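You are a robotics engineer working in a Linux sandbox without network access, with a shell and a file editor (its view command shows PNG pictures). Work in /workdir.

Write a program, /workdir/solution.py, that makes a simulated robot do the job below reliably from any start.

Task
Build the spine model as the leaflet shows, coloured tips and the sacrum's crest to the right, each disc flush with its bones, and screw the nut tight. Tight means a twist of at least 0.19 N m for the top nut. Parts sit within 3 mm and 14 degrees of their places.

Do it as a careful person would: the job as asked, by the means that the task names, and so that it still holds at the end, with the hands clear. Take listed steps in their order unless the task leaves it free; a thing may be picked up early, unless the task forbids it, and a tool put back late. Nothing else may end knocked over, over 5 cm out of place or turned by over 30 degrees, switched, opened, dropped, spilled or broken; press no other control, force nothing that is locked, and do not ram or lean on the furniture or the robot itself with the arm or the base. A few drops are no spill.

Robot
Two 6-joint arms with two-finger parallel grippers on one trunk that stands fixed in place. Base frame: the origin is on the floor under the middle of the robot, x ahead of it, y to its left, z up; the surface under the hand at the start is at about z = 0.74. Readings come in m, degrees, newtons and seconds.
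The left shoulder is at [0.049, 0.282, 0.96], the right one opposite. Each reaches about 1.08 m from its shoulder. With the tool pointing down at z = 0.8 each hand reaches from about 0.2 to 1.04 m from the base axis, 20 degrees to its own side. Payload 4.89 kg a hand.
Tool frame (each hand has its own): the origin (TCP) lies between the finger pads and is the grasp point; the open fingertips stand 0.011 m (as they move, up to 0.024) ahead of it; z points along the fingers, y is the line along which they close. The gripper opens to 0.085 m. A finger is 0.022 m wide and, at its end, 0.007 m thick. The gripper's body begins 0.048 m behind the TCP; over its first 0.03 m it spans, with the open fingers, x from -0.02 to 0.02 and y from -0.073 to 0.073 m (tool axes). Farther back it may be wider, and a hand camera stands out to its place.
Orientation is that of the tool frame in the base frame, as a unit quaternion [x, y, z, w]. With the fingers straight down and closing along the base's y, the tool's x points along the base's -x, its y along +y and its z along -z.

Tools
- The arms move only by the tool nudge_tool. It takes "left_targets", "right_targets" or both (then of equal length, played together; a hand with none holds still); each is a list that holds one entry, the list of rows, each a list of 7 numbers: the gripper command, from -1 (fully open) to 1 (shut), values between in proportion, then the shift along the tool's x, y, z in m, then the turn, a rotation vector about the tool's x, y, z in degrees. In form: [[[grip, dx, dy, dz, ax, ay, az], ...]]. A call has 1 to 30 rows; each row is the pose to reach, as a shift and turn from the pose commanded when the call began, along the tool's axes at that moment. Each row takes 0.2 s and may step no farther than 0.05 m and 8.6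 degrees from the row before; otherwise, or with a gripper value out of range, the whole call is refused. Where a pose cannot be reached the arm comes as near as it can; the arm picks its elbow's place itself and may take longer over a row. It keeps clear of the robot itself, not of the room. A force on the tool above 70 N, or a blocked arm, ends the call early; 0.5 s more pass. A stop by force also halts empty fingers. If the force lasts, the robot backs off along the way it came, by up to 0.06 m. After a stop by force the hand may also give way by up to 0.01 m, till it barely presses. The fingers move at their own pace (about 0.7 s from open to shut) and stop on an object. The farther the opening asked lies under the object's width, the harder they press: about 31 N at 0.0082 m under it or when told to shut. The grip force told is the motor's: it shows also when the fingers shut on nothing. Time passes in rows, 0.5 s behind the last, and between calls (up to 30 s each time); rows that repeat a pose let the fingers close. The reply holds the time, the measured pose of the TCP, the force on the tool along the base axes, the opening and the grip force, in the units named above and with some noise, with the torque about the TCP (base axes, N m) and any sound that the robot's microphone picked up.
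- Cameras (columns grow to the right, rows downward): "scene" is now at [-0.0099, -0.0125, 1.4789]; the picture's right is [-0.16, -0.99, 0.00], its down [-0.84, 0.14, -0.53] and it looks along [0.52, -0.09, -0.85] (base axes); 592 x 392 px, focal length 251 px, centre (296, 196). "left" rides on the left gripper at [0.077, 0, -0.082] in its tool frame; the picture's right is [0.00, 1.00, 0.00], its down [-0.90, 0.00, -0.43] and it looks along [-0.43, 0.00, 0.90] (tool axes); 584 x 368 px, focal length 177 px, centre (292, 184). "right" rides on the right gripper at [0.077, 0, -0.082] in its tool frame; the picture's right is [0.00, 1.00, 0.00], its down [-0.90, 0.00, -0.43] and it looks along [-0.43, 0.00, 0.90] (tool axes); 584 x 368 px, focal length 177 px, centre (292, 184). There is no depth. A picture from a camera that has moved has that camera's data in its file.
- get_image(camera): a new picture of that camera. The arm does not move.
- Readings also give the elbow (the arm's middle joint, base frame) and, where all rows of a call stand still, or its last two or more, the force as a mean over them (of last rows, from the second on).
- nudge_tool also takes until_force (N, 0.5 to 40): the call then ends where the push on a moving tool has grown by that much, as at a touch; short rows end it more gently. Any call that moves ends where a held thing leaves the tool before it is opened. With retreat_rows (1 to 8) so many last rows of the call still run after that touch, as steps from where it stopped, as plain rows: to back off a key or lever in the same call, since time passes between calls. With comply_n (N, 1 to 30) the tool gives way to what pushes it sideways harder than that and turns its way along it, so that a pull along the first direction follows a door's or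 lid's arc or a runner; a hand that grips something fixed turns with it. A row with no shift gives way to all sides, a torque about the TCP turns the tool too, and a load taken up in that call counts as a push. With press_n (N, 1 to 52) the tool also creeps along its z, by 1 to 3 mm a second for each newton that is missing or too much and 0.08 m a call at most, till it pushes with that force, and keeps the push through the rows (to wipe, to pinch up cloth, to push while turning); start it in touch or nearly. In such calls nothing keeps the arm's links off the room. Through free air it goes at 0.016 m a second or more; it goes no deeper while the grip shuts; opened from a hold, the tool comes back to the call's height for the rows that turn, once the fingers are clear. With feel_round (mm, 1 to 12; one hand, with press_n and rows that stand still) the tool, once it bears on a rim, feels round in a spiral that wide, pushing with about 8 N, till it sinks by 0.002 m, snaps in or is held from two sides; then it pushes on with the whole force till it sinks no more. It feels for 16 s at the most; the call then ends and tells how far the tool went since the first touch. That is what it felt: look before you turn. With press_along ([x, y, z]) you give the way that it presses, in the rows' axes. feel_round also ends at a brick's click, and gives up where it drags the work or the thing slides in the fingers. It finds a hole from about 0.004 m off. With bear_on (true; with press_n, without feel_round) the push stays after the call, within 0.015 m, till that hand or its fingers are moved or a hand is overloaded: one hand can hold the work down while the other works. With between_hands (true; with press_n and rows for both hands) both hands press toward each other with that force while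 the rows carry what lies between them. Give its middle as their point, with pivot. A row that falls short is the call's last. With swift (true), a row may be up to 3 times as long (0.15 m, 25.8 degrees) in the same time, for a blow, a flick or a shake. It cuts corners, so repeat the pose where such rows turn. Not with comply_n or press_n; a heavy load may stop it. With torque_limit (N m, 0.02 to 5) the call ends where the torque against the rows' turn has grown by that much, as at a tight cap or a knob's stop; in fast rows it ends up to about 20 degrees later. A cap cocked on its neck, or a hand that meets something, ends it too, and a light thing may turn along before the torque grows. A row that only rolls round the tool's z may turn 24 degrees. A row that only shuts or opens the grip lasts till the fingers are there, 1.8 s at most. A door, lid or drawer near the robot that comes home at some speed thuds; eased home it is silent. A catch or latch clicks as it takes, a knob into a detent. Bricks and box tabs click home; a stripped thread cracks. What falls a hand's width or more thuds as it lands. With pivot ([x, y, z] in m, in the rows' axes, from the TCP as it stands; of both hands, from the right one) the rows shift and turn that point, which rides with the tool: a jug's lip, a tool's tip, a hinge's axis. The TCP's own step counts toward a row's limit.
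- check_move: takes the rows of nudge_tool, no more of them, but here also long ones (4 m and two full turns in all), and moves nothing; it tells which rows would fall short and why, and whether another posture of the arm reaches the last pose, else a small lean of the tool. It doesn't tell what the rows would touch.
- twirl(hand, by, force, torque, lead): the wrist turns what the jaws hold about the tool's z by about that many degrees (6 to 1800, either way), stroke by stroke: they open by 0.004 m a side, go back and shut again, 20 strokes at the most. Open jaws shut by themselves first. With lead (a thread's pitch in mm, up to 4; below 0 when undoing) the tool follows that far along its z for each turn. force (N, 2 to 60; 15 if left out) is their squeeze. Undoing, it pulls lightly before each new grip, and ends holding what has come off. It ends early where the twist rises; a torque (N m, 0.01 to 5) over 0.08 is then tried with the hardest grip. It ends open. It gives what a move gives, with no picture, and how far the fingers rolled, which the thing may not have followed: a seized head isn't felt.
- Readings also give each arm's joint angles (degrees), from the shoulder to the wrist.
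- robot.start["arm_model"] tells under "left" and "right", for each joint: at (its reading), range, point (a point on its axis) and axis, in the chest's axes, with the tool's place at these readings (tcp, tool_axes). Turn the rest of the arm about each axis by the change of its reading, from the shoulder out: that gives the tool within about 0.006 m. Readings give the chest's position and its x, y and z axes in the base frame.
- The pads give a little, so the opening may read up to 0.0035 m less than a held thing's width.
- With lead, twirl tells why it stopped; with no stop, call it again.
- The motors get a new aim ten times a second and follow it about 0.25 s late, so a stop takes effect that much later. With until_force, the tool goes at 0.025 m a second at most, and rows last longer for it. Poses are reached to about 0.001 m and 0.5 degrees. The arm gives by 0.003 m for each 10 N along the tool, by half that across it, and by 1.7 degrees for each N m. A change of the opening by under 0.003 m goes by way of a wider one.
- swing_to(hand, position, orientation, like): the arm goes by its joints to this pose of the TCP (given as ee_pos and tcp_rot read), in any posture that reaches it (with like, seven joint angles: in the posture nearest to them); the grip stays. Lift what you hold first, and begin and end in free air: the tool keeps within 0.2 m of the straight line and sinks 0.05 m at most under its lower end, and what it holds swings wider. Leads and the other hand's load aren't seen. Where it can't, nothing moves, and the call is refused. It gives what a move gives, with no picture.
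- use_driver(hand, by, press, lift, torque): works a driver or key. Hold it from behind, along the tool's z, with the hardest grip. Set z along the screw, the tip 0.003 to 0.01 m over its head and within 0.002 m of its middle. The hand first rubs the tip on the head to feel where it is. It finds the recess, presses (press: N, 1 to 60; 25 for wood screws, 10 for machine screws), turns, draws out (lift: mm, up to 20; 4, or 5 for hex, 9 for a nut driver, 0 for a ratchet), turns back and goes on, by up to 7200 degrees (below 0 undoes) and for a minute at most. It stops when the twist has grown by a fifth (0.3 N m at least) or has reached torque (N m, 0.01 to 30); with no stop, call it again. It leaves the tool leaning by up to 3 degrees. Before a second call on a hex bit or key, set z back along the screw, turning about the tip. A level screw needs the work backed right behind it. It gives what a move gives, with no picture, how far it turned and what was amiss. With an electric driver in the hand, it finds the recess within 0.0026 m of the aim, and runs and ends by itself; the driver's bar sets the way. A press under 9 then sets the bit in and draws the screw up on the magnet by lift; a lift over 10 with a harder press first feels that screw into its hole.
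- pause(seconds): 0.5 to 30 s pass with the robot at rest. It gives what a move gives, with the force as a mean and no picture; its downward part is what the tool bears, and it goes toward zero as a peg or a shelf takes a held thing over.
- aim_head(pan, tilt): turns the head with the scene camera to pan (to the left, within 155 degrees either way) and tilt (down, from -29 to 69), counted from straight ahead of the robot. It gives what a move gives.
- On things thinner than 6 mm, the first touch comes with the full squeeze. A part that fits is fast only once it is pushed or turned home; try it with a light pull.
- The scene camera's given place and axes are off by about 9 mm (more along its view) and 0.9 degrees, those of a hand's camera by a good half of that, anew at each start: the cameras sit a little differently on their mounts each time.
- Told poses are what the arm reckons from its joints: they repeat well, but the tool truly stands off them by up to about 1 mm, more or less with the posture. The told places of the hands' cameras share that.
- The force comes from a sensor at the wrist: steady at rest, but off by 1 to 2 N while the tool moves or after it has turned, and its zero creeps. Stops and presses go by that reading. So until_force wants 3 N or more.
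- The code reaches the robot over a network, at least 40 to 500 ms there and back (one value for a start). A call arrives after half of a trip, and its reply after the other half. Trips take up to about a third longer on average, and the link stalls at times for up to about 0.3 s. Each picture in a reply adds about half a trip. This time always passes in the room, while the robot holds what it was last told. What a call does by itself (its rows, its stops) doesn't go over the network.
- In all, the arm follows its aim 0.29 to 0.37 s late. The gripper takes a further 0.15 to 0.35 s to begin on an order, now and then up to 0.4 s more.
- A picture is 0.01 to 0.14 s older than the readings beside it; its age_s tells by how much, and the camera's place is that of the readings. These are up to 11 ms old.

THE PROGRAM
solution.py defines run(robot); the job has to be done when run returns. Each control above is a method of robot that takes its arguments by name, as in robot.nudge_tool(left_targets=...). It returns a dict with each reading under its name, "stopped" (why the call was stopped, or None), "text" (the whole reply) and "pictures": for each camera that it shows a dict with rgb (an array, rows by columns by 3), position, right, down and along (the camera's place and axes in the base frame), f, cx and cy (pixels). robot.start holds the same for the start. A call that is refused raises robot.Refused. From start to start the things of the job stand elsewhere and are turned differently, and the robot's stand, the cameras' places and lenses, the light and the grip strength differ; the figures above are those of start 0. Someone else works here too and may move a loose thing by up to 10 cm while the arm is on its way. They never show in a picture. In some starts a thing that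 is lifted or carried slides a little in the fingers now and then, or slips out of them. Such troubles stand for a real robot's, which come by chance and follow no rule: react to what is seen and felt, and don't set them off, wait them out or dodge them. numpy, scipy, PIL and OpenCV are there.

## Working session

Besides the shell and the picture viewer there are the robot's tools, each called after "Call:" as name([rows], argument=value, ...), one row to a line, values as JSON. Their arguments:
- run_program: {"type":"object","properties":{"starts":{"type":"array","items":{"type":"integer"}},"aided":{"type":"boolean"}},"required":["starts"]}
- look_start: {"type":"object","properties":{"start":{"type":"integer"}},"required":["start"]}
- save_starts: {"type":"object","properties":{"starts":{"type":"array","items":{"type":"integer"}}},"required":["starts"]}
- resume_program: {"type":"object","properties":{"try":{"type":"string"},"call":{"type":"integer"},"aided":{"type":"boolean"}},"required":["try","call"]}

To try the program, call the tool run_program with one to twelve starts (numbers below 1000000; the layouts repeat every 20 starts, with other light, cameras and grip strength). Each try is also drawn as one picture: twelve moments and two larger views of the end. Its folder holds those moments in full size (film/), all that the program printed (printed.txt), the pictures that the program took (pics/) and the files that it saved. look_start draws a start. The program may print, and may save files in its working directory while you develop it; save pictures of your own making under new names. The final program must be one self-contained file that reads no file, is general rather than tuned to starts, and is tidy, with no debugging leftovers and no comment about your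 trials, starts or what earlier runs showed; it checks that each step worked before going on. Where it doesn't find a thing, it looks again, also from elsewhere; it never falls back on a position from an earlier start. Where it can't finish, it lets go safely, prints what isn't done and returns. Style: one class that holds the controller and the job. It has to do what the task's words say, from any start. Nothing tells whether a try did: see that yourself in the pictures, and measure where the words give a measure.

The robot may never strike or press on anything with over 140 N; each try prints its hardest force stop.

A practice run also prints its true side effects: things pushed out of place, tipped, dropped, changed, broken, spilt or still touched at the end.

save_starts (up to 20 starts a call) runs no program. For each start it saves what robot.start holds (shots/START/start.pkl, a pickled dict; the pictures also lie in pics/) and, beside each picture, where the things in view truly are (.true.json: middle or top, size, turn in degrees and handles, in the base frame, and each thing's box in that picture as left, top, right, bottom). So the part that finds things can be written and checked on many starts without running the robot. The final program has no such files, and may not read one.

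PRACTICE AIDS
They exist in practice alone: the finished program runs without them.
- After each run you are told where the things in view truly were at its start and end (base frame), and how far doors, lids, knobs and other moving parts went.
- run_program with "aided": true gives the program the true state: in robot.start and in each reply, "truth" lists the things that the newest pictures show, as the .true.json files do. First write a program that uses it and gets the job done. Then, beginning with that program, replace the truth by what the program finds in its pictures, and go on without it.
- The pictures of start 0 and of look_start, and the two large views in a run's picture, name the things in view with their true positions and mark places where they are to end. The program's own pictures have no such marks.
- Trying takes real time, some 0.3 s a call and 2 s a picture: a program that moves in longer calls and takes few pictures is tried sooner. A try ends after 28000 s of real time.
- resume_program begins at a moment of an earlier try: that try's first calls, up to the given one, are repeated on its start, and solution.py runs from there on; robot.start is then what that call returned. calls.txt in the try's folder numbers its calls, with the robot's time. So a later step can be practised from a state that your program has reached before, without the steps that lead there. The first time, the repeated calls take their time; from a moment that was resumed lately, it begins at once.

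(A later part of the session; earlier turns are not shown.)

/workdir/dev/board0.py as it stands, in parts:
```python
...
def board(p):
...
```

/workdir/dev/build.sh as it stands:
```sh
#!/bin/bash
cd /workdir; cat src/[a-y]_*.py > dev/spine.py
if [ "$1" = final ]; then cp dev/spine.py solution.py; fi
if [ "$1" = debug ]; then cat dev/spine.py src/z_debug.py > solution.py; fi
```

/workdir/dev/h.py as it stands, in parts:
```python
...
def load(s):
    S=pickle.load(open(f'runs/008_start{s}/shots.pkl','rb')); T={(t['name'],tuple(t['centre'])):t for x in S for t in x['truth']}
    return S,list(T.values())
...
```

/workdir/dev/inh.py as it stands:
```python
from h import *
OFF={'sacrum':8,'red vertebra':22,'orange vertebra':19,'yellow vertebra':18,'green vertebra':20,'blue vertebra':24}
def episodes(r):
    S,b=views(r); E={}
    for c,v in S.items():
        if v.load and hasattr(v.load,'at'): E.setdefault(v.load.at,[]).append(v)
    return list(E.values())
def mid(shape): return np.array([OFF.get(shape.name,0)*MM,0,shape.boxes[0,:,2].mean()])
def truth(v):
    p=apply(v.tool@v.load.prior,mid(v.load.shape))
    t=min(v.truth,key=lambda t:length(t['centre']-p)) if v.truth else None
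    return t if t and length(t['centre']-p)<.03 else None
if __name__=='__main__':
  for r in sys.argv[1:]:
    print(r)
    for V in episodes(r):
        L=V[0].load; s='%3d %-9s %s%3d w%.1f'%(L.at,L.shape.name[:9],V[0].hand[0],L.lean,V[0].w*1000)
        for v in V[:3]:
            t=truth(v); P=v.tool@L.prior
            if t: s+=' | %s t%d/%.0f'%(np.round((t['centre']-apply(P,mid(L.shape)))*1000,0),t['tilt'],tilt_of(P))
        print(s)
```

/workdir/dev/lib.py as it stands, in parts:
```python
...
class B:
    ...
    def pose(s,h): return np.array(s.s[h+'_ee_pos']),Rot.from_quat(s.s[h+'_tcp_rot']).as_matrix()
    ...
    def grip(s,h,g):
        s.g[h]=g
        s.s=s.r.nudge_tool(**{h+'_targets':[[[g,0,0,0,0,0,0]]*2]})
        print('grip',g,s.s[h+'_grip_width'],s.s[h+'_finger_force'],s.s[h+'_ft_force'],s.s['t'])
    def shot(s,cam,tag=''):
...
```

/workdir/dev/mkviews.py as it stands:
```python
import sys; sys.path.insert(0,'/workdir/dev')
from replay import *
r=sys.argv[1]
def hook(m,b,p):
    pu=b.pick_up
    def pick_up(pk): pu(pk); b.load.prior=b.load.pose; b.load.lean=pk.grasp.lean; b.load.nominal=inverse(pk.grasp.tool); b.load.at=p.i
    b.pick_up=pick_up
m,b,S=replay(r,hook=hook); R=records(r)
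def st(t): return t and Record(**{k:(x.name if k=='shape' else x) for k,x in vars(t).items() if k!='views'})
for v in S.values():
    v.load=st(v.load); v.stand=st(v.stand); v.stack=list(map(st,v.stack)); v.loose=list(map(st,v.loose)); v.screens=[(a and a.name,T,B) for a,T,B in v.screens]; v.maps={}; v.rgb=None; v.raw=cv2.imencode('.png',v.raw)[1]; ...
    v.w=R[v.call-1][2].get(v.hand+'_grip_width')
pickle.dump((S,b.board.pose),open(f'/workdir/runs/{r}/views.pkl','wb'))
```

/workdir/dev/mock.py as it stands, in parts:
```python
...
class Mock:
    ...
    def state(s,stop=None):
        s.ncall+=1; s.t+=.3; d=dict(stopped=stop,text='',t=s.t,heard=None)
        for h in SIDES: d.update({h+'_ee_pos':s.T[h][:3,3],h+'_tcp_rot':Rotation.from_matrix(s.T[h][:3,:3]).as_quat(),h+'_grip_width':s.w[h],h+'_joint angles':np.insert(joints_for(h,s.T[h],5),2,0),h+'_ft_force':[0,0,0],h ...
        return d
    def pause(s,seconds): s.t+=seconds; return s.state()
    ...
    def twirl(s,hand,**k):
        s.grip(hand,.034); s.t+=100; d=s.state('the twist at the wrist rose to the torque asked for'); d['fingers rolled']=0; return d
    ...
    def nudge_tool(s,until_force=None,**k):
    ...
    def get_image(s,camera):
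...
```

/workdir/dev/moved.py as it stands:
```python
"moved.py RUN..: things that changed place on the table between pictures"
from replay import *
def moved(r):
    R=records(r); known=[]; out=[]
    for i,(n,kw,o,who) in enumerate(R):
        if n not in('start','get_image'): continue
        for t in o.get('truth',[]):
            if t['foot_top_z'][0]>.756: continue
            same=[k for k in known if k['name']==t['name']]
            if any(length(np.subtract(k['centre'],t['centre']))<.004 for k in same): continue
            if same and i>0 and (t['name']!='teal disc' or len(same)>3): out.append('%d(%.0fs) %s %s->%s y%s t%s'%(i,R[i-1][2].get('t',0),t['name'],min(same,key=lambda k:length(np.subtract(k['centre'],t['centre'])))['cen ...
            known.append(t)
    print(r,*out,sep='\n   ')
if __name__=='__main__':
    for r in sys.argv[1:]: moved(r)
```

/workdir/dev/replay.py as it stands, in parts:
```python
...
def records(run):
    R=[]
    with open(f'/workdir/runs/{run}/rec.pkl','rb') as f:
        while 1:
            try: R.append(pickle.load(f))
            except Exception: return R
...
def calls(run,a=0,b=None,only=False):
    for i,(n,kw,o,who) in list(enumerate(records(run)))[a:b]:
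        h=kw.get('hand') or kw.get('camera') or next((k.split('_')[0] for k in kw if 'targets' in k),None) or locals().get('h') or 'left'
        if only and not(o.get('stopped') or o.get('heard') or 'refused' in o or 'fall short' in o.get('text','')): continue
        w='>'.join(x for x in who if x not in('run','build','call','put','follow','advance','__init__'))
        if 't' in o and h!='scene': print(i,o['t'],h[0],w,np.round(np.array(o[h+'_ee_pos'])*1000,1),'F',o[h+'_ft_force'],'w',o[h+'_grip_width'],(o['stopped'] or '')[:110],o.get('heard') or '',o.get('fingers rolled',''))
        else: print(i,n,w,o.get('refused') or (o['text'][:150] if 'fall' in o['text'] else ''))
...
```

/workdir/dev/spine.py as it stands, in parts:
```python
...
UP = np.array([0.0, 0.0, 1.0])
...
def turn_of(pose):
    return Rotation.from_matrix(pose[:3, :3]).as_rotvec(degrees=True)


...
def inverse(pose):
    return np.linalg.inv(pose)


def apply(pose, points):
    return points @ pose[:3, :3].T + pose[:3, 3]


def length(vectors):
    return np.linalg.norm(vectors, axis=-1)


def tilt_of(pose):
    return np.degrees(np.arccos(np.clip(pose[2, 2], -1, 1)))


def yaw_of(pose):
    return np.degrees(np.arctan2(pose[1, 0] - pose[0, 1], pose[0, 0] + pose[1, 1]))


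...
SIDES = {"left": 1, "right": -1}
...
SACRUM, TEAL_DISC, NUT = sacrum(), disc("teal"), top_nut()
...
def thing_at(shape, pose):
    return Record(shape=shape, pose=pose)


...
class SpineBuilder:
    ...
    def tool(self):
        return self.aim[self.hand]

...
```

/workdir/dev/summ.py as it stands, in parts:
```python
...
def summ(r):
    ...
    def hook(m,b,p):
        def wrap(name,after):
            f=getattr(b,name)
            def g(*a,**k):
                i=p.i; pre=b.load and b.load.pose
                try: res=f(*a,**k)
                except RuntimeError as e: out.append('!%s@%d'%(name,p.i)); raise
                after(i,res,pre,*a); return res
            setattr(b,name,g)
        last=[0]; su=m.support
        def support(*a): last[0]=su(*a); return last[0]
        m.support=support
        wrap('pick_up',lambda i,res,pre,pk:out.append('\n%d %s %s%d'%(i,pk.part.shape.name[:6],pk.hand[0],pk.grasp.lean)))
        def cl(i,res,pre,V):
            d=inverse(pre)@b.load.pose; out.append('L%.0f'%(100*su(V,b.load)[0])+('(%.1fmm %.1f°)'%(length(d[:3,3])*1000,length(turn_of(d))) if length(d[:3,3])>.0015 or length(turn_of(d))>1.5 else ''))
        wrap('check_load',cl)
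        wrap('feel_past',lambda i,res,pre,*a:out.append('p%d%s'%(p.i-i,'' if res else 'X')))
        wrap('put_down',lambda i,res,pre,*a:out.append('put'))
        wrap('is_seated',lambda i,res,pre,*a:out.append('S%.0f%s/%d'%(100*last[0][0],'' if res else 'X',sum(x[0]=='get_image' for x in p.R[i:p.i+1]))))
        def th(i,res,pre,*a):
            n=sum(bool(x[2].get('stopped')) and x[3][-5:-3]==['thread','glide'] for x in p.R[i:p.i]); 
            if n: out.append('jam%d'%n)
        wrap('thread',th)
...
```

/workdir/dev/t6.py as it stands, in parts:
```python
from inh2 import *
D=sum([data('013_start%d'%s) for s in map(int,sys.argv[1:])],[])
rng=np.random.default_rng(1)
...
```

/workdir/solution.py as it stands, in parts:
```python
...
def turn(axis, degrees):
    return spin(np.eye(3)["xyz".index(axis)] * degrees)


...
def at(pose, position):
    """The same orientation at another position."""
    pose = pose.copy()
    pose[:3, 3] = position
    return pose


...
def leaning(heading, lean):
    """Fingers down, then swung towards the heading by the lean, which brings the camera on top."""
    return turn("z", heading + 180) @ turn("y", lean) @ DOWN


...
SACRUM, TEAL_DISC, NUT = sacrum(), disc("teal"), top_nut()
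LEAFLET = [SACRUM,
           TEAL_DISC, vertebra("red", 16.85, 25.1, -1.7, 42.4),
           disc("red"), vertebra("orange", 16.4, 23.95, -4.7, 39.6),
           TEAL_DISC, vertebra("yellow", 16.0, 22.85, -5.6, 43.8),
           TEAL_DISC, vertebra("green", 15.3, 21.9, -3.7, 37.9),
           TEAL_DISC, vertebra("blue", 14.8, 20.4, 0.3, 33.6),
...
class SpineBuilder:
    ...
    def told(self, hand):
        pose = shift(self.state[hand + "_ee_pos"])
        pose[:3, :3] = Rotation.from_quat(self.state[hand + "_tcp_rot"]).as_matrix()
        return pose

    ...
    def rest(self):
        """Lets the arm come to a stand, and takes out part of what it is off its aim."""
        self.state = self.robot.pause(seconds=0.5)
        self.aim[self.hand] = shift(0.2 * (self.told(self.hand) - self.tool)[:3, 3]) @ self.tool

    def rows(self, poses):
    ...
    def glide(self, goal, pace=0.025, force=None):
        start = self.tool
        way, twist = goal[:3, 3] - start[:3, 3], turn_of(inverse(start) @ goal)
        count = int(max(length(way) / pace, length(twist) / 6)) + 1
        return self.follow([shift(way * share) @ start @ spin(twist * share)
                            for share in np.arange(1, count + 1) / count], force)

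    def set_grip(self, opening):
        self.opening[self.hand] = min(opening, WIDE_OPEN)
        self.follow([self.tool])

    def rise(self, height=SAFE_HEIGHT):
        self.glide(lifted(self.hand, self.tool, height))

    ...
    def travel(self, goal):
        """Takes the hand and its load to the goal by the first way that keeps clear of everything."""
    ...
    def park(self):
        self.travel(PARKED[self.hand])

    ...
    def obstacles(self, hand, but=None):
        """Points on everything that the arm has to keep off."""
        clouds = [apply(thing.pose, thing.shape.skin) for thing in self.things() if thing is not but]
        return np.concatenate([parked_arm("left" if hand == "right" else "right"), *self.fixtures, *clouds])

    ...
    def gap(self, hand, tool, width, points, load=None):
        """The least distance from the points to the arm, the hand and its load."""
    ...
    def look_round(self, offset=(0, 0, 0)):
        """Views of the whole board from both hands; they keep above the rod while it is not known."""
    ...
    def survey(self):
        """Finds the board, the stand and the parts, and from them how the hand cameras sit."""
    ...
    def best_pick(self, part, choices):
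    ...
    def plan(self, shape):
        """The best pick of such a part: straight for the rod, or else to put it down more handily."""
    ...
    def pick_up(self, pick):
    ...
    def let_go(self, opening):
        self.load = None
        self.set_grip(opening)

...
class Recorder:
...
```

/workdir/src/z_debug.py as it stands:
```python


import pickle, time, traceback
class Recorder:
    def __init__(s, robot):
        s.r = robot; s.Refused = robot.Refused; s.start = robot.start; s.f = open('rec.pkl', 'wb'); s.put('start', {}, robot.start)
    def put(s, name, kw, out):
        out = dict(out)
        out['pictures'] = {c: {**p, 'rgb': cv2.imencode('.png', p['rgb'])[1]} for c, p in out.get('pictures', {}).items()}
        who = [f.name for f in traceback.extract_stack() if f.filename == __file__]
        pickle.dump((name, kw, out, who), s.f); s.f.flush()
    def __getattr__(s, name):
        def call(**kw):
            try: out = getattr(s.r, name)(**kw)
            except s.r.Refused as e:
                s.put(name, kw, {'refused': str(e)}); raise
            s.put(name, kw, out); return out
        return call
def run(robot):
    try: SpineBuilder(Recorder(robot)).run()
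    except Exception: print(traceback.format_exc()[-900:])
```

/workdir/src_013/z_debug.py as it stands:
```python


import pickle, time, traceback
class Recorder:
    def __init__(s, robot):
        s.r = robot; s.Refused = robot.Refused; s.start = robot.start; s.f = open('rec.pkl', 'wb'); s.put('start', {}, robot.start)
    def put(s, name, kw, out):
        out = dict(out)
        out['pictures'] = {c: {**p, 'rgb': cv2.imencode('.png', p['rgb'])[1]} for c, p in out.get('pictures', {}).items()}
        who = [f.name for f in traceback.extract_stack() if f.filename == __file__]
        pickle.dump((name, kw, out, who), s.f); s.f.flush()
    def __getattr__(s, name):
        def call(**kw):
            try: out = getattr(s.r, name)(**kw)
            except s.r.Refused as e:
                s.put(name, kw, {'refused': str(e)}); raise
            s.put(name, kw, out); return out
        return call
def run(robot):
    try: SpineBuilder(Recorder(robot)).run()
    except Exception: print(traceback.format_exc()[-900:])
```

```bash
cd /workdir/dev; export OMP_NUM_THREADS=1; python - <<'E'
from replay import *
for r in ['014_start%d'%s for s in (2,6,7,12,15,16)]+['013_start%d'%s for s in (0,3,9,14)]:
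    R=records(r)
    F=[max(x[2].get(h+'_finger_force',0) for h in SIDES) for x in R]
    print(r,np.median([f for f in F if f>5]),[x[2]['stopped'][-22:] for x in R if x[0]=='twirl' and x[2]['stopped']])
print(records('014_start7')[558][2]['text'][-400:])
s=open('summ.py').read()
s=s.replace("pre=b.load and b.load.pose","pre=b.load and b.load.in_hand").replace("d=inverse(pre)@b.load.pose; out.append('L%.0f'%(100*su(V,b.load)[0])+('(%.1fmm %.1f°)'%(length(d[:3,3])*1000,length(turn_of(d))) if length(d[:3,3])>.0015 or length(turn_of(d))>1.5 else ''))","d=inverse(pre)@b.load.in_hand; out.append('L%.0f'%(100*su([V],m.thing_at(b.load.shape,V.tool@b.load.in_hand))[0])+('(%.0f,%.0fmm y%.0f t%.0f)'%(length(d[:2,3])*1000,d[2,3]*1000,yaw_of(d),tilt_of(d)) if length(d[:2,3])>.002 or abs(d[2,3])>.004 or length(turn_of(d))>3 else ''))").replace("out.append('p%d%s'%(p.i-i,'' if res else 'X'))","p.i-i>1 and out.append('%s%d%s'%('tq'[a[0]<.26],p.i-i,'' if res else 'X'))")
open('summ.py','w').write(s)
E
(python summ.py 014_start{2,6,15} > /tmp/s1.txt &  python summ.py 014_start{7,12,16} > /tmp/s2.txt; wait); cat /tmp/s1.txt /tmp/s2.txt | tail -30
```

```text
014_start2 43.6 ['o the torque asked for']
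014_start6 23.7 ['lip, at about 0.25 N m']
014_start7 22.8 ['lip, at about 0.23 N m']
014_start12 36.7 ['o the torque asked for']
014_start15 31.7 ['lip, at about 0.26 N m']
014_start16 25.6 ['lip, at about 0.25 N m']
013_start0 30.8 []
013_start3 40.6 ['e grip shut on nothing']
013_start9 20.8 ['e grip shut on nothing']
013_start14 26.6 ['o the torque asked for']
0.34, -0.13, 0.02]
right_grip_width: 0.0387
right_finger_force: 0.2
right_joint angles: [29.8, 15.5, 0.0, 87.8, 103.7, 91.4, 37.8]
right_elbow: [0.1551, -0.357, 1.37]
chest position: [-0.0001, 0.0002, 0.9599]
chest axes: [[1.0, 0.0, 0.0], [0.0, 1.0, 0.0], [0.0, 0.0, 1.0]]
head pan, tilt: [0.8, 55.1]
fingers rolled: 403.0
strokes: 5
stopped: it turns too hard, or the strokes slip, at about 0.23 N m
014_start2 !pick_up@119 | 121 sacrum r48 L67 L70 S54/1 | 158 teal d r48 L67 L62 q19 S75/1 | 215 red ve r51 L75 L72 S61/1 | 253 red di r48 L74 L76 S66/1 | 291 orange l48 L76(2,-2mm y-1 t0) L77 S72/1 | 331 teal d l48 L66 L64 S84/1 | 368 yellow r-25 L77 L77 S70/1 | 407 teal d l48 L73 L66 S78/1 | 447 green  l48 L78 L70 S72/1 | 484 teal d l48 L67(2,-2mm y2 t0) L63 S81/1 | 522 blue v r0 L75 L74 S70/1 | 561 top nu r0 L85 L88 t4 S79/1 []
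014_start6 
58 sacrum r48 L67 L72 S58/1 | 98 teal d r48 L70 L68 S82/1 | 136 red ve r51 L77 L78 S65/1 | 175 red di r48 L75 L79 S76/1 | 213 orange l48 L78 L70 S76/1 | 252 teal d l48 L71(0,-1mm y-3 t0) L72 S75/1 | 290 yellow r51 L77 L80 S74/1 | 329 teal d r48 L76 L75 S81/1 | 366 green  l48 L65 L73 S77/1 | 405 teal d l25 L75 L74 S76/1 | 442 blue v r0 L80 L77 S84/1 | 481 top nu r0 L84 L93 t4 []
014_start15 
58 sacrum l48 L84 L86(2,-0mm y1 t4) S81/1 | 96 teal d l48 L76 L79 S91/1 | 137 red ve l48 L83 L76 q7 S72/1 | 182 red di l48 L82 L84 S77/1 | 220 orange l-25 L81 L83(1,-0mm y1 t3) S69/1 | 258 teal d l48 L83 !thread@277 | 279 teal d l48 L75 L82 S80/1 | 318 yellow l25 L86 L80 S74/1 | 356 teal d r48 L71 !thread@375 | 427 teal d l48 L80 !thread@445 | 447 teal d r48 L72 L76 t4 q20X L69 S74/1 | 524 green  l48 L88(2,-4mm y0 t4) L74 t5 q20X L76(1,5mm y-5 t7) q10 S83/1 | 660 teal d l25 L75 !thread@680 | 733 teal d r0 L79 L87 q2 S73/1 | 771 blue v r0 L76 L83 S82/1 | 808 top nu r0 L91 L93 [(90, 'thud'), (277, 'thud'), (375, 'thud'), (445, 'thud'), (680, 'thud')]
014_start7 
58 sacrum l48 L75 L77 q8 S67/1 | 104 teal d l48 L63 L60 q18 S79/1 | 158 red ve r51 L74 L75 S71/1 | 198 red di r48 L78 L79 S78/1 | 236 orange l25 L74 L73 S72/1 | 276 teal d l48 L72 L76(1,-4mm y-5 t15) q8 S73/1 jam1 | 322 yellow r25 L80(3,-1mm y1 t0) L76 q3 S72/1 | 363 teal d r48 L70 L67 S80/1 | 400 green  l48 L81(3,-4mm y-1 t3) L67 q5 S78/1 | 444 teal d l48 L74 L62 S78/1 | 482 blue v r25 L80 L78 S79/1 | 521 top nu r0 L84 L87 t4 []
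014_start12 
108 sacrum l48 L74 L72 S76/1 | 150 teal d l48 L62 L73 S80/1 | 191 red ve r48 L74 L80 S65/1 | 231 red di r48 L79 L84 S76/1 | 269 orange l25 L79 L75 S83/1 | 308 teal d l48 L75 L68 S81/1 | 345 yellow r48 L74 L78 S71/1 | 386 teal d r48 L79 L81 S69/1 | 422 green  r25 L70 L67 S77/1 | 458 teal d l48 L76 L67 S77/1 | 497 blue v r48 L73 L72 S78/1 | 536 top nu r-25 L79 put | 560 top nu r0 L77 L93 S67/1 []
014_start16 
58 sacrum l0 L70 put | 82 sacrum l48 L79 L76 q3 S71/1 | 121 teal d l48 L70 L76(1,-3mm y-2 t13) q11 S82/1 jam1 | 173 red ve l48 L74 L67 S69/1 | 212 red di r48 L74 L81 q8 S78/1 | 258 orange l48 L76 L73 S73/1 | 297 teal d l48 L74 L79(1,-3mm y-4 t14) S76/1 jam1 | 336 yellow r0 L76 L72 S70/1 | 375 teal d r48 L76 L68 S82/1 | 413 green  l48 L72(3,-3mm y-2 t0) L72 S77/1 | 453 teal d l25 L81 L72 q3 S82/1 | 492 blue v r0 L74 L69(1,0mm y-4 t0) q8 S73/1 | 538 top nu r0 L87 L87 t6 []
```

```bash
cd /workdir/dev; export OMP_NUM_THREADS=1; python - <<'E'
s=open('moved.py').read()
s=s.replace("t['foot_top_z'][0]>.756","t['foot_top_z'][0]>.756 or not any(k in t['name'] for k in ('spinal','vert','sacrum','nut','stand','spine'))").replace("(t['name']!='teal disc' or len(same)>3)","(t['name']!='spinal disc' or len(same)>4)")
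open('moved.py','w').write(s)
from replay import *
for a,b in [(86,92),(275,280),(373,377),(443,447),(678,682)]: calls('014_start15',a,b); print()
R=records('014_start15')
for i in (277,375,445,680): print(R[i][2]['stopped'],len(list(R[i][1].values())[0][0]))
E
python moved.py 014_start{2,6,7,12,15,16}
```

```text
86 148.2 l thread>feel_past>dip [ 555.5   28.4 1056.9] F [0.1, 0.2, -0.7] w 0.048   
87 150.0 l thread>glide [ 555.7   28.5 1050.9] F [0.1, 0.0, -0.6] w 0.048   
88 153.6 l thread>feel_past>dip [ 556.3   28.  1039.6] F [0.8, -1.9, -0.8] w 0.048   
89 159.9 l thread>glide [556.4  27.9 913. ] F [1.3, 0.3, -1.4] w 0.048   
90 161.5 l thread>let_go>set_grip [556.4  27.9 913.1] F [0.2, 1.2, -0.7] w 0.06  thud 
91 162.8 l thread>rest [556.4  27.9 913. ] F [0.3, 1.5, -0.3] w 0.06   

275 check_move thread>line_up>travel>reaches 
276 508.5 l thread>line_up>travel [548.4 157.7 954.7] F [-1.6, 3.0, -1.8] w 0.0328   
277 511.3 l thread>line_up>travel [527.3 147.1 999.3] F [-1.9, 3.3, -1.5] w 0.0 stopped in row 10 (left hand): the held thing left the tool; the commanded pose is now the measured one thud 
278 512.8 l make_safe>let_go>set_grip [527.3 147.  999.4] F [-2.1, 3.8, -2.0] w 0.0301   
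279 514.4 l make_safe>rise>glide [ 527.1  146.9 1069.3] F [-2.4, 3.8, -2.4] w 0.0301   

373 get_image look 
374 check_move thread>line_up>travel>reaches 
375 687.3 r thread>line_up>travel [492.7 -97.6 955.5] F [-3.2, -3.4, 0.4] w 0.0  thud 
376 689.2 r make_safe>let_go>set_grip [492.7 -97.6 955.4] F [-3.2, -3.8, 0.8] w 0.0301   

443 check_move thread>line_up>travel>reaches 
444 790.3 l thread>line_up>travel [497.4 181.5 954.8] F [-1.5, 3.3, -2.6] w 0.0328   
445 793.6 l thread>line_up>travel [ 496.3  153.1 1013.9] F [-2.9, 4.7, -2.2] w 0.0 stopped in row 13 (left hand): the held thing left the tool; the commanded pose is now the measured one thud 
446 795.4 l make_safe>let_go>set_grip [ 496.3  153.  1014. ] F [-3.0, 5.0, -2.0] w 0.0301   

678 check_move thread>line_up>travel>reaches 
679 1267.7 l thread>line_up>travel [486.7 136.2 957.9] F [-1.9, 2.9, -1.8] w 0.0328   
680 1273.1 l thread>line_up>travel [ 454.9  130.3 1066.1] F [-3.3, 4.1, -1.2] w 0.0 stopped in row 20 (left hand): the held thing left the tool; the commanded pose is now the measured one thud 
681 1274.7 l make_safe>let_go>set_grip [ 455.   130.3 1066. ] F [-2.9, 3.7, -1.7] w 0.0301   

stopped in row 10 (left hand): the held thing left the tool; the commanded pose is now the measured one 20
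None 20
stopped in row 13 (left hand): the held thing left the tool; the commanded pose is now the measured one 20
stopped in row 20 (left hand): the held thing left the tool; the commanded pose is now the measured one 20
014_start2
   68(105s) model sacrum [0.651, 0.06, 0.779]->[0.637, 0.122, 0.779] y-47.0 t0
014_start6
014_start7
014_start12
   560(1054s) top nut [0.641, -0.151, 0.756]->[0.405, -0.385, 0.756] y-114.0 t0
014_start15
   284(527s) spinal disc [0.428, 0.213, 0.754]->[0.502, 0.226, 0.754] y18.0 t0
   381(695s) spinal disc [0.486, -0.127, 0.754]->[0.515, -0.073, 0.754] y144.0 t0
   454(812s) spinal disc [0.597, 0.178, 0.754]->[0.518, 0.139, 0.754] y143.0 t0
   687(1286s) spinal disc [0.518, 0.139, 0.754]->[0.463, 0.119, 0.754] y-94.0 t0
014_start16
   82(139s) model sacrum [0.668, 0.102, 0.779]->[0.716, 0.015, 0.779] y0.0 t0
```

```bash
cd /workdir/dev; export OMP_NUM_THREADS=1; sed -i 's/b.load.prior=b.load.pose/b.load.prior=b.load.in_hand/; s/if k!=.views.}/if k not in("views","origin")}/' mkviews.py; (for s in 15 2 6; do python mkviews.py 014_start$s; done & for s in 7 16 12; do python mkviews.py 014_start$s; done; wait); cat > slides.py <<'E'
from inh import *
for r in sys.argv[1:]:
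    for V in episodes(r):
        L=V[0].load; s='%s %3d %-9s %s%3d'%(r[9:],L.at,L.shape.name[:9],V[0].hand[0],L.lean); big=0
        for v in V[:5]:
            t=truth(v); P=v.tool@L.prior
            if not t: continue
            e=(t['centre']-apply(P,mid(L.shape)))*1000
            y=v.tool[:3,1]; f=np.cross(y,UP); dy=(t['yaw']-yaw_of(P)+90)%180-90 if L.shape is not NUT else 0
            s+=' | s%3.0f f%3.0f z%3.0f y%3.0f t%d/%.0f'%(e@y,e@f,e[2],dy,t['tilt'],tilt_of(P)); big|=length(e)>2.8 or abs(t['tilt']-tilt_of(P))>2.2 or abs(dy)>4 or tilt_of(P)>5
        if big: print(s)
E
python slides.py 014_start{2,6,7,12,15,16}
```

```text
7 338 yellow ve r 25 | s  3 f -2 z -1 y  1 t0/0 | s  1 f -2 z -0 y  1 t1/1 | s  2 f -1 z -1 y  1 t0/0
7 459 teal disc l 48 | s -2 f -2 z -1 y  2 t15/13 | s -1 f -2 z -1 y  0 t3/1 | s -1 f -1 z -1 y  0 t3/1
12 285 orange ve l 25 | s  0 f  0 z -1 y -1 t9/9 | s  0 f  0 z -1 y -0 t1/0 | s  0 f -0 z  0 y -0 t1/0
15  71 sacrum    l 48 | s -1 f -0 z -0 y  0 t1/0 | s -1 f -1 z  0 y  1 t4/0 | s -0 f -1 z  0 y  1 t4/0
15 540 green ver l 48 | s  0 f -1 z  0 y -0 t0/0 | s -0 f  0 z -1 y -0 t5/3 | s -0 f -0 z -0 y -0 t5/3 | s  1 f  1 z -2 y -5 t7/4 | s  1 f  1 z -1 y -6 t7/4
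16 508 blue vert r  0 | s -1 f  0 z -1 y -1 t0/0 | s  1 f -0 z -2 y -6 t2/0 | s  1 f -0 z -2 y -6 t2/0
```

```bash
cd /workdir/dev; export OMP_NUM_THREADS=1; python - <<'E'
from inh import *
from replay import records
for r in ['014_start15','014_start7','014_start16']:
  R=records(r)
  for V in episodes(r):
    L=V[0].load
    if 'disc' not in L.shape.name: continue
    v=V[0]; t=truth(v); c=apply(inverse(v.tool),np.array(t['centre']))*1000; n=apply(L.nominal,mid(L.shape))*1000
    h=v.hand; i=L.at
    W=[]
    while 'let_go' not in R[i][3]:
        if 't' in R[i][2]: W.append(R[i][2][h+'_grip_width']); T=R[i][2]['t']
        i+=1
    print(r[4:],L.at,h[0],L.lean,'nominal',n,'true-nom',(c-n).round(1),'w',W[0],W[-2],W[-1],'held %.0fs'%(T-R[L.at-2][2]['t']))
E
```

```text
start15 111 l 48 nominal [-8.   -0.   20.56] true-nom [-0.2 -0.9 -0.1] w 0.0328 0.0328 0.0328 held 45s
start15 197 l 48 nominal [-8.   -0.   20.56] true-nom [-0.2 -0.   0.7] w 0.0328 0.0328 0.0328 held 34s
start15 272 l 48 nominal [-8.   -0.   20.56] true-nom [-0.  -0.2  0.5] w 0.0328 0.0328 0.0 held 13s
start15 293 l 48 nominal [-8.   -0.   20.56] true-nom [-0.9 -0.7 -0.9] w 0.0328 0.0328 0.0328 held 41s
start15 371 r 48 nominal [-8.   -0.   20.56] true-nom [-0.2  0.1  1.4] w 0.0328 0.0328 0.0 held 11s
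start15 440 l 48 nominal [-8.   -0.   20.56] true-nom [-0.5 -0.1 -1. ] w 0.0328 0.0328 0.0 held 14s
start15 463 r 48 nominal [-8.   -0.   20.56] true-nom [ 1.7 -0.3  0.2] w 0.0328 0.0328 0.0328 held 123s
start15 675 l 25 nominal [-6.    0.   21.16] true-nom [-1.8 -0.8  0.5] w 0.0328 0.0328 0.0 held 16s
start15 747 r 0 nominal [ 0.    0.   19.26] true-nom [1.2 0.3 0.6] w 0.0328 0.0328 0.0328 held 34s
start7 117 l 48 nominal [-8.   -0.   20.56] true-nom [1.4 0.3 4.2] w 0.0328 0.0328 0.0328 held 71s
start7 211 r 48 nominal [-8.   -0.   20.56] true-nom [-0.7 -0.1  0.3] w 0.0328 0.0328 0.0328 held 36s
start7 289 l 48 nominal [-8.   -0.   20.56] true-nom [-1.1 -0.1  0.5] w 0.0328 0.0328 0.0332 held 57s
start7 376 r 48 nominal [-8.   -0.   20.56] true-nom [-1.3 -0.7 -0.5] w 0.0328 0.0328 0.0328 held 30s
start7 459 l 48 nominal [-8.   -0.   20.56] true-nom [ 0.3 -0.1  3. ] w 0.0328 0.0328 0.0328 held 24s
start16 136 l 48 nominal [-8.   -0.   20.56] true-nom [-0.7 -0.2  1.1] w 0.0328 0.0328 0.0331 held 79s
start16 227 r 48 nominal [-8.   -0.   20.56] true-nom [ 0.5 -0.1  0.7] w 0.0328 0.0328 0.0328 held 60s
start16 310 l 48 nominal [-8.   -0.   20.56] true-nom [-1.3 -0.4 -0.5] w 0.0328 0.0328 0.0331 held 42s
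start16 389 r 48 nominal [-8.   -0.   20.56] true-nom [ 1.5 -0.1  1.5] w 0.0328 0.0328 0.0328 held 35s
start16 466 l 25 nominal [-6.    0.   21.16] true-nom [-2.6 -0.  -1. ] w 0.0328 0.0328 0.0328 held 40s
```

```bash
cd /workdir; sed -n '556,562p' runs/014_start7/calls.txt | cut -c1-200; dev/build.sh final; cat >> solution.py <<'E'


class X(SpineBuilder):
    def mz(s, n=8):
        M = []
        for _ in range(n):
            s.state = s.robot.pause(seconds=0.5); M.append(s.state[s.hand + '_moment'][2])
        return np.mean(M), np.std(M)
    def yaws(s):
        T = s.robot.get_image(camera=s.hand)['truth']
        return [(t['name'][:6], t['yaw']) for t in T if t['name'] in ('top nut', 'rod stand', 'blue-tipped vertebra')]
    def run(s):
        s.hand = 'right'
        print([k for k in s.robot.pause(seconds=1)])
        z = s.mz(); print('open', z, s.yaws())
        s.set_grip(0); print('shut', s.mz(), s.width)
        a = 0
        for step in (1, 1, 2, 4, 8, 8, 8, 8, 8, 8):
            s.glide(s.tool @ turn('z', step)); a += step
            m = s.mz(); print(a, 'Mz %.3f sd %.3f' % (m[0] - z[0], m[1]), s.width, s.yaws(), s.state.get('heard'))
        s.set_grip(0.045); print('open', s.mz(), s.yaws())
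def run(robot): X(robot).run()
E
```

```text
556 965.7 s twirl
557 967.2 s nudge_tool
558 1006.6 s twirl
559 1008.0 s nudge_tool
560 1009.5 s nudge_tool
561 1010.8 s nudge_tool
562 1010.8 s check_move
```

Call:
resume_program(try="014_start7", call=558, aided=true)

```text
start 7: the program ran to its end; ended at 1133 s after 129 calls; force stops 0; side effects: none; picture: runs/015_start7/film.png
truly, at the start (base frame, m): model sacrum middle [0.635, 0.107, 0.779], turned -90.0 degrees; spinal disc middle [0.39, 0.114, 0.754], turned -78.0 degrees; red-tipped vertebra middle [0.415, -0.281, 0.764], turned 38.0 degrees; spinal disc middle [0.549, -0.145, 0.754], turned 178.0 degrees; orange-tipped vertebra middle [0.552, 0.19, 0.764], turned 86.0 degrees; spinal disc middle [0.465, -0.16, 0.754], turned -80.0 degrees; yellow-tipped vertebra middle [0.671, -0.302, 0.764], turned -79.0 degrees; spinal disc middle [0.5, 0.098, 0.754], turned 123.0 degrees; green-tipped vertebra middle [0.406, 0.229, 0.764], turned 87.0 degrees; spinal disc middle [0.635, 0.292, 0.75], turned -71.0 degrees; blue-tipped vertebra middle [0.54, -0.264, 0.764], turned -90.0 degrees; top nut middle [0.623, -0.098, 0.756], turned 112.0 degrees; idler gear middle [0.645, -0.41, 0.75], turned -90.0 degrees; rod stand middle [0.515, -0.025, 0.884], turned -90.0 degrees; kneading disc middle [0.538, -0.425, 0.751], turned -90.0 degrees; spine kit board middle [0.535, -0.025, 0.75], turned -90.0 degrees
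truly, at the end (base frame, m): model sacrum middle [0.514, -0.021, 0.797], turned -90.0 degrees; spinal disc middle [0.514, -0.013, 0.832], turned -93.0 degrees; red-tipped vertebra middle [0.514, -0.035, 0.852], turned -90.0 degrees; spinal disc middle [0.514, -0.013, 0.868], turned 90.0 degrees; orange-tipped vertebra middle [0.514, -0.032, 0.888], turned -91.0 degrees; spinal disc middle [0.514, -0.013, 0.94], turned 89.0 degrees; yellow-tipped vertebra middle [0.514, -0.031, 0.924], turned -91.0 degrees; spinal disc middle [0.515, -0.013, 0.904], turned -91.0 degrees; green-tipped vertebra middle [0.514, -0.033, 0.96], turned -91.0 degrees; spinal disc middle [0.515, -0.013, 0.975], turned -91.0 degrees; blue-tipped vertebra middle [0.515, -0.036, 0.996], turned -90.0 degrees; top nut middle [0.514, -0.013, 1.014], turned 72.0 degrees; rod stand middle [0.514, -0.025, 0.884], turned -90.0 degrees; spine kit board middle [0.535, -0.025, 0.75], turned -90.0 degrees; spine leaflet middle [0.875, 0.056, 0.873], turned -104.0 degrees
['stopped', 'text', 't', 'left_ee_pos', 'left_tcp_rot', 'left_ft_force', 'left_mean force', 'left_moment', 'left_grip_width', 'left_finger_force', 'left_joint angles', 'left_elbow', 'right_ee_pos', 'right_tcp_rot', 'right_ft_force', 'right_mean force', 'right_moment', 'right_grip_width', 'right_finger_force', 'right_joint angles', 'right_elbow', 'chest position', 'chest axes', 'head pan, tilt', 'truth', 'pictures']
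open (np.float64(0.015), np.float64(0.005)) [('blue-t', -90.0), ('top nu', 76.0), ('rod st', -90.0)]
shut (np.float64(0.03), np.float64(0.005)) 0.0255
1 Mz 0.071 sd 0.012 0.026 [('blue-t', -90.0), ('top nu', 76.0), ('rod st', -90.0)] None
2 Mz 0.074 sd 0.006 0.026 [('blue-t', -90.0), ('top nu', 75.0), ('rod st', -90.0)] None
4 Mz 0.071 sd 0.017 0.026 [('blue-t', -90.0), ('top nu', 75.0), ('rod st', -90.0)] None
8 Mz 0.064 sd 0.012 0.026 [('blue-t', -90.0), ('top nu', 75.0), ('rod st', -90.0)] None
16 Mz 0.003 sd 0.037 0.0255 [('blue-t', -90.0), ('top nu', 75.0), ('rod st', -90.0)] None
24 Mz 0.076 sd 0.006 0.0255 [('blue-t', -90.0), ('top nu', 74.0), ('rod st', -90.0)] None
32 Mz 0.071 sd 0.014 0.026 [('blue-t', -90.0), ('top nu', 74.0), ('rod st', -90.0)] None
40 Mz 0.055 sd 0.015 0.0255 [('blue-t', -90.0), ('top nu', 74.0), ('rod st', -90.0)] None
48 Mz 0.084 sd 0.018 0.0255 [('blue-t', -90.0), ('top nu', 72.0), ('rod st', -90.0)] None
56 Mz 0.065 sd 0.014 0.026 [('blue-t', -90.0), ('top nu', 72.0), ('rod st', -90.0)] None
open (np.float64(0.02), np.float64(0.005)) [('blue-t', -90.0), ('top nu', 72.0), ('rod st', -90.0)]
```

```bash
cd /workdir; dev/build.sh final; cat >> solution.py <<'E'


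class X(SpineBuilder):
    def yaws(s):
        T = s.robot.get_image(camera=s.hand)['truth']
        return [(t['name'][:6], t['yaw']) for t in T if t['name'] in ('top nut', 'rod stand')]
    def tw(s, **k):
        s.glide(s.home, 0.002)
        s.state = o = s.robot.twirl(hand=s.hand, **k); s.aim[s.hand] = s.told(s.hand)
        print(k, o['fingers rolled'], o['strokes'], o['stopped'], o.get('heard'), s.yaws())
    def run(s):
        s.hand = 'right'; s.home = s.tool
        s.set_grip(0); s.glide(s.tool @ turn('z', -60)); s.set_grip(0.04); print('loosened', s.yaws())
        s.glide(s.home @ turn('z', -60)); s.set_grip(0)
        for lim in (0.05, 0.1, 0.15, 0.19, 0.23, 0.27):
            s.robot.pause(seconds=1); s.set_grip(0.034); s.set_grip(0); a = s.tool; m0 = s.state['right_moment'][2]
            s.state = o = s.robot.nudge_tool(**s.rows([a @ turn('z', k * 1.5) for k in range(1, 31)]), torque_limit=lim); s.aim[s.hand] = s.told(s.hand)
            print(lim, round(yaw_of(inverse(a) @ s.tool), 1), round(o['right_moment'][2] - m0, 2), (o['stopped'] or '')[:70], s.yaws())
        s.set_grip(0.04)
        for t in (0.27, 0.3, 0.35, 0.45, 0.8):
            s.tw(by=90, force=15, torque=t, lead=1.0)
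def run(robot): X(robot).run()
E
```

```text
(no output)
```

Call:
resume_program(try="014_start7", call=558, aided=true)

```text
start 7: the program ran to its end; ended at 1121 s after 52 calls; force stops 0; side effects: none; picture: runs/016_start7/film.png
truly, at the start (base frame, m): model sacrum middle [0.635, 0.107, 0.779], turned -90.0 degrees; spinal disc middle [0.39, 0.114, 0.754], turned -78.0 degrees; red-tipped vertebra middle [0.415, -0.281, 0.764], turned 38.0 degrees; spinal disc middle [0.549, -0.145, 0.754], turned 178.0 degrees; orange-tipped vertebra middle [0.552, 0.19, 0.764], turned 86.0 degrees; spinal disc middle [0.465, -0.16, 0.754], turned -80.0 degrees; yellow-tipped vertebra middle [0.671, -0.302, 0.764], turned -79.0 degrees; spinal disc middle [0.5, 0.098, 0.754], turned 123.0 degrees; green-tipped vertebra middle [0.406, 0.229, 0.764], turned 87.0 degrees; spinal disc middle [0.635, 0.292, 0.75], turned -71.0 degrees; blue-tipped vertebra middle [0.54, -0.264, 0.764], turned -90.0 degrees; top nut middle [0.623, -0.098, 0.756], turned 112.0 degrees; idler gear middle [0.645, -0.41, 0.75], turned -90.0 degrees; rod stand middle [0.515, -0.025, 0.884], turned -90.0 degrees; kneading disc middle [0.538, -0.425, 0.751], turned -90.0 degrees; spine kit board middle [0.535, -0.025, 0.75], turned -90.0 degrees
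truly, at the end (base frame, m): model sacrum middle [0.514, -0.021, 0.797], turned -90.0 degrees; spinal disc middle [0.514, -0.012, 0.832], turned -93.0 degrees; red-tipped vertebra middle [0.514, -0.035, 0.852], turned -90.0 degrees; spinal disc middle [0.514, -0.013, 0.868], turned 90.0 degrees; orange-tipped vertebra middle [0.514, -0.032, 0.888], turned -92.0 degrees; yellow-tipped vertebra middle [0.514, -0.031, 0.924], turned -92.0 degrees; green-tipped vertebra middle [0.514, -0.033, 0.96], turned -92.0 degrees; spinal disc middle [0.515, -0.013, 0.975], turned -91.0 degrees; blue-tipped vertebra middle [0.514, -0.036, 0.996], turned -91.0 degrees; top nut middle [0.514, -0.013, 1.014], turned 58.0 degrees; rod stand middle [0.514, -0.025, 0.884], turned -90.0 degrees; spine kit board middle [0.535, -0.025, 0.75], turned -90.0 degrees; spine leaflet middle [0.875, 0.056, 0.873], turned -104.0 degrees
loosened [('top nu', 126.0), ('rod st', -90.0)]
0.05 0.5 -0.2 stopped in row 3 (right hand): the torque grew by the amount asked; th [('top nu', 127.0), ('rod st', -90.0)]
0.1 0.1 -0.18 stopped in row 2 (right hand): the torque grew by the amount asked; th [('top nu', 128.0), ('rod st', -90.0)]
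0.15 3.7 -0.1 stopped in row 4 (right hand): the torque grew by the amount asked; th [('top nu', 125.0), ('rod st', -90.0)]
0.19 10.1 -0.14 stopped in row 8 (right hand): the torque grew by the amount asked; th [('top nu', 116.0), ('rod st', -90.0)]
0.23 21.1 -0.04 stopped in row 15 (right hand): the torque grew by the amount asked; t [('top nu', 97.0), ('rod st', -90.0)]
0.27 20.7 -0.08 stopped in row 15 (right hand): the torque grew by the amount asked; t [('top nu', 79.0), ('rod st', -90.0)]
{'by': 90, 'force': 15, 'torque': 0.27, 'lead': 1.0} 90.0 2 None None [('top nu', 68.0), ('rod st', -90.0)]
{'by': 90, 'force': 15, 'torque': 0.3, 'lead': 1.0} 90.0 2 None None [('top nu', 61.0), ('rod st', -90.0)]
{'by': 90, 'force': 15, 'torque': 0.35, 'lead': 1.0} 90.0 2 None None [('top nu', 60.0), ('rod st', -90.0)]
{'by': 90, 'force': 15, 'torque': 0.45, 'lead': 1.0} 90.0 2 None None [('top nu', 59.0), ('rod st', -90.0)]
{'by': 90, 'force': 15, 'torque': 0.8, 'lead': 1.0} 90.0 2 None None [('top nu', 58.0), ('rod st', -90.0)]
```

Call:
resume_program(try="014_start2", call=601, aided=true)

```text
start 2: the program ran to its end; ended at 1279 s after 52 calls; force stops 0; side effects: none; picture: runs/017_start2/film.png
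truly, at the start (base frame, m): model sacrum middle [0.651, 0.06, 0.779], turned -44.0 degrees; spinal disc middle [0.395, 0.182, 0.754], turned -45.0 degrees; red-tipped vertebra middle [0.399, -0.245, 0.764], turned 7.0 degrees; spinal disc middle [0.565, -0.11, 0.754], turned -100.0 degrees; orange-tipped vertebra middle [0.589, 0.296, 0.764], turned 116.0 degrees; spinal disc middle [0.497, -0.11, 0.754], turned 140.0 degrees; yellow-tipped vertebra middle [0.66, -0.158, 0.764], turned 14.0 degrees; spinal disc middle [0.534, 0.153, 0.754], turned 12.0 degrees; green-tipped vertebra middle [0.391, 0.293, 0.764], turned -166.0 degrees; spinal disc middle [0.696, 0.242, 0.754], turned -44.0 degrees; blue-tipped vertebra middle [0.54, -0.214, 0.764], turned -90.0 degrees; top nut middle [0.648, -0.061, 0.756], turned -36.0 degrees; kneading disc middle [0.538, -0.375, 0.751], turned -90.0 degrees; idler gear middle [0.645, -0.36, 0.75], turned -90.0 degrees; kneading disc middle [0.42, -0.375, 0.751], turned -90.0 degrees; drive gear middle [0.65, -0.45, 0.761], turned -90.0 degrees
truly, at the end (base frame, m): model sacrum middle [0.515, 0.028, 0.797], turned -90.0 degrees; spinal disc middle [0.515, 0.037, 0.975], turned -93.0 degrees; red-tipped vertebra middle [0.515, 0.015, 0.852], turned -91.0 degrees; spinal disc middle [0.515, 0.037, 0.867], turned -91.0 degrees; orange-tipped vertebra middle [0.515, 0.018, 0.888], turned -91.0 degrees; spinal disc middle [0.515, 0.036, 0.832], turned 90.0 degrees; yellow-tipped vertebra middle [0.515, 0.019, 0.924], turned -90.0 degrees; spinal disc middle [0.515, 0.036, 0.939], turned 90.0 degrees; green-tipped vertebra middle [0.514, 0.017, 0.96], turned -93.0 degrees; spinal disc middle [0.515, 0.037, 0.903], turned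 90.0 degrees; blue-tipped vertebra middle [0.514, 0.013, 0.996], turned -92.0 degrees; top nut middle [0.515, 0.036, 1.014], turned -100.0 degrees; rod stand middle [0.515, 0.024, 0.884], turned -90.0 degrees; spine kit board middle [0.535, 0.025, 0.75], turned -90.0 degrees; spine leaflet middle [0.87, 0.117, 0.873], turned -97.0 degrees
loosened [('top nu', 56.0), ('rod st', -90.0)]
0.05 0.5 -0.16 stopped in row 2 (right hand): the torque grew by the amount asked; th [('top nu', 56.0), ('rod st', -90.0)]
0.1 -0.0 -0.16 stopped in row 2 (right hand): the torque grew by the amount asked; th [('top nu', 56.0), ('rod st', -90.0)]
0.15 0.7 -0.14 stopped in row 3 (right hand): the torque grew by the amount asked; th [('top nu', 55.0), ('rod st', -90.0)]
0.19 24.2 -0.22 stopped in row 18 (right hand): the torque grew by the amount asked; t [('top nu', 31.0), ('rod st', -90.0)]
0.23 15.1 -0.21 stopped in row 12 (right hand): the torque grew by the amount asked; t [('top nu', 16.0), ('rod st', -90.0)]
0.27 18.4 -0.21 stopped in row 15 (right hand): the torque grew by the amount asked; t [('top nu', -2.0), ('rod st', -90.0)]
{'by': 90, 'force': 15, 'torque': 0.27, 'lead': 1.0} 0.0 2 the twist at the wrist rose to the torque asked for None [('top nu', -12.0), ('rod st', -90.0)]
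{'by': 90, 'force': 15, 'torque': 0.3, 'lead': 1.0} 11.0 2 the twist at the wrist rose to the torque asked for None [('top nu', -22.0), ('rod st', -90.0)]
{'by': 90, 'force': 15, 'torque': 0.35, 'lead': 1.0} 0.0 2 the twist at the wrist rose to the torque asked for None [('top nu', -39.0), ('rod st', -90.0)]
{'by': 90, 'force': 15, 'torque': 0.45, 'lead': 1.0} 90.0 2 None None [('top nu', -79.0), ('rod st', -90.0)]
{'by': 90, 'force': 15, 'torque': 0.8, 'lead': 1.0} 90.0 2 None None [('top nu', -100.0), ('rod st', -90.0)]
```

```bash
cd /workdir; dev/build.sh debug; cat >> solution.py <<'E'


class X(SpineBuilder):
    def run(s):
        s.survey(); rng = np.random.default_rng(int(s.stand.pose[0, 3] * 100)); natural = s.stand.pose[0, 3] > 0.59
        spots = [(-.07, .2), (.08, .2), (-.07, -.2), (.08, -.2), (0, .13), (0, -.13), (.1, .1), (-.08, .12)]
        for k, shape in enumerate([SACRUM, *LEAFLET[2:11:2], NUT]):
            try:
                part = [p for p in s.loose if p.shape is shape][0]
                lean = min(g.lean for g in shape.grips)
                pk = s.plan(shape) if natural else s.best_pick(part, [(h, g, abs(g.lean - lean) / 5) for h in SIDES for g in shape.grips])
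                s.keep_track = lambda v: 0
                s.pick_up(pk); p = s.tool[:3, 3] * .7 + .3 * s.board.pose[:3, 3]
                if natural: s.rise(1.0); s.travel(at(s.tool, [p[0], p[1], 1.0]))
                else:
                    for hd in sorted(range(-180, 180, 20), key=abs):
                        T = at(leaning(hd, 85), [p[0], p[1], .9])
                        if s.gap(s.hand, T, .085, s.obstacles(s.hand), s.load) > .02: s.travel(T); break
                s.let_go(.085); s.rest(); s.rise()
            except Exception as e:
                print(shape.name, repr(e)); s.let_go(.085); s.rise()
        s.look_round(); s.park()
def run(robot):
    try: X(Recorder(robot)).run()
    except Exception: print(traceback.format_exc()[-900:])
E
```

```text
(no output)
```

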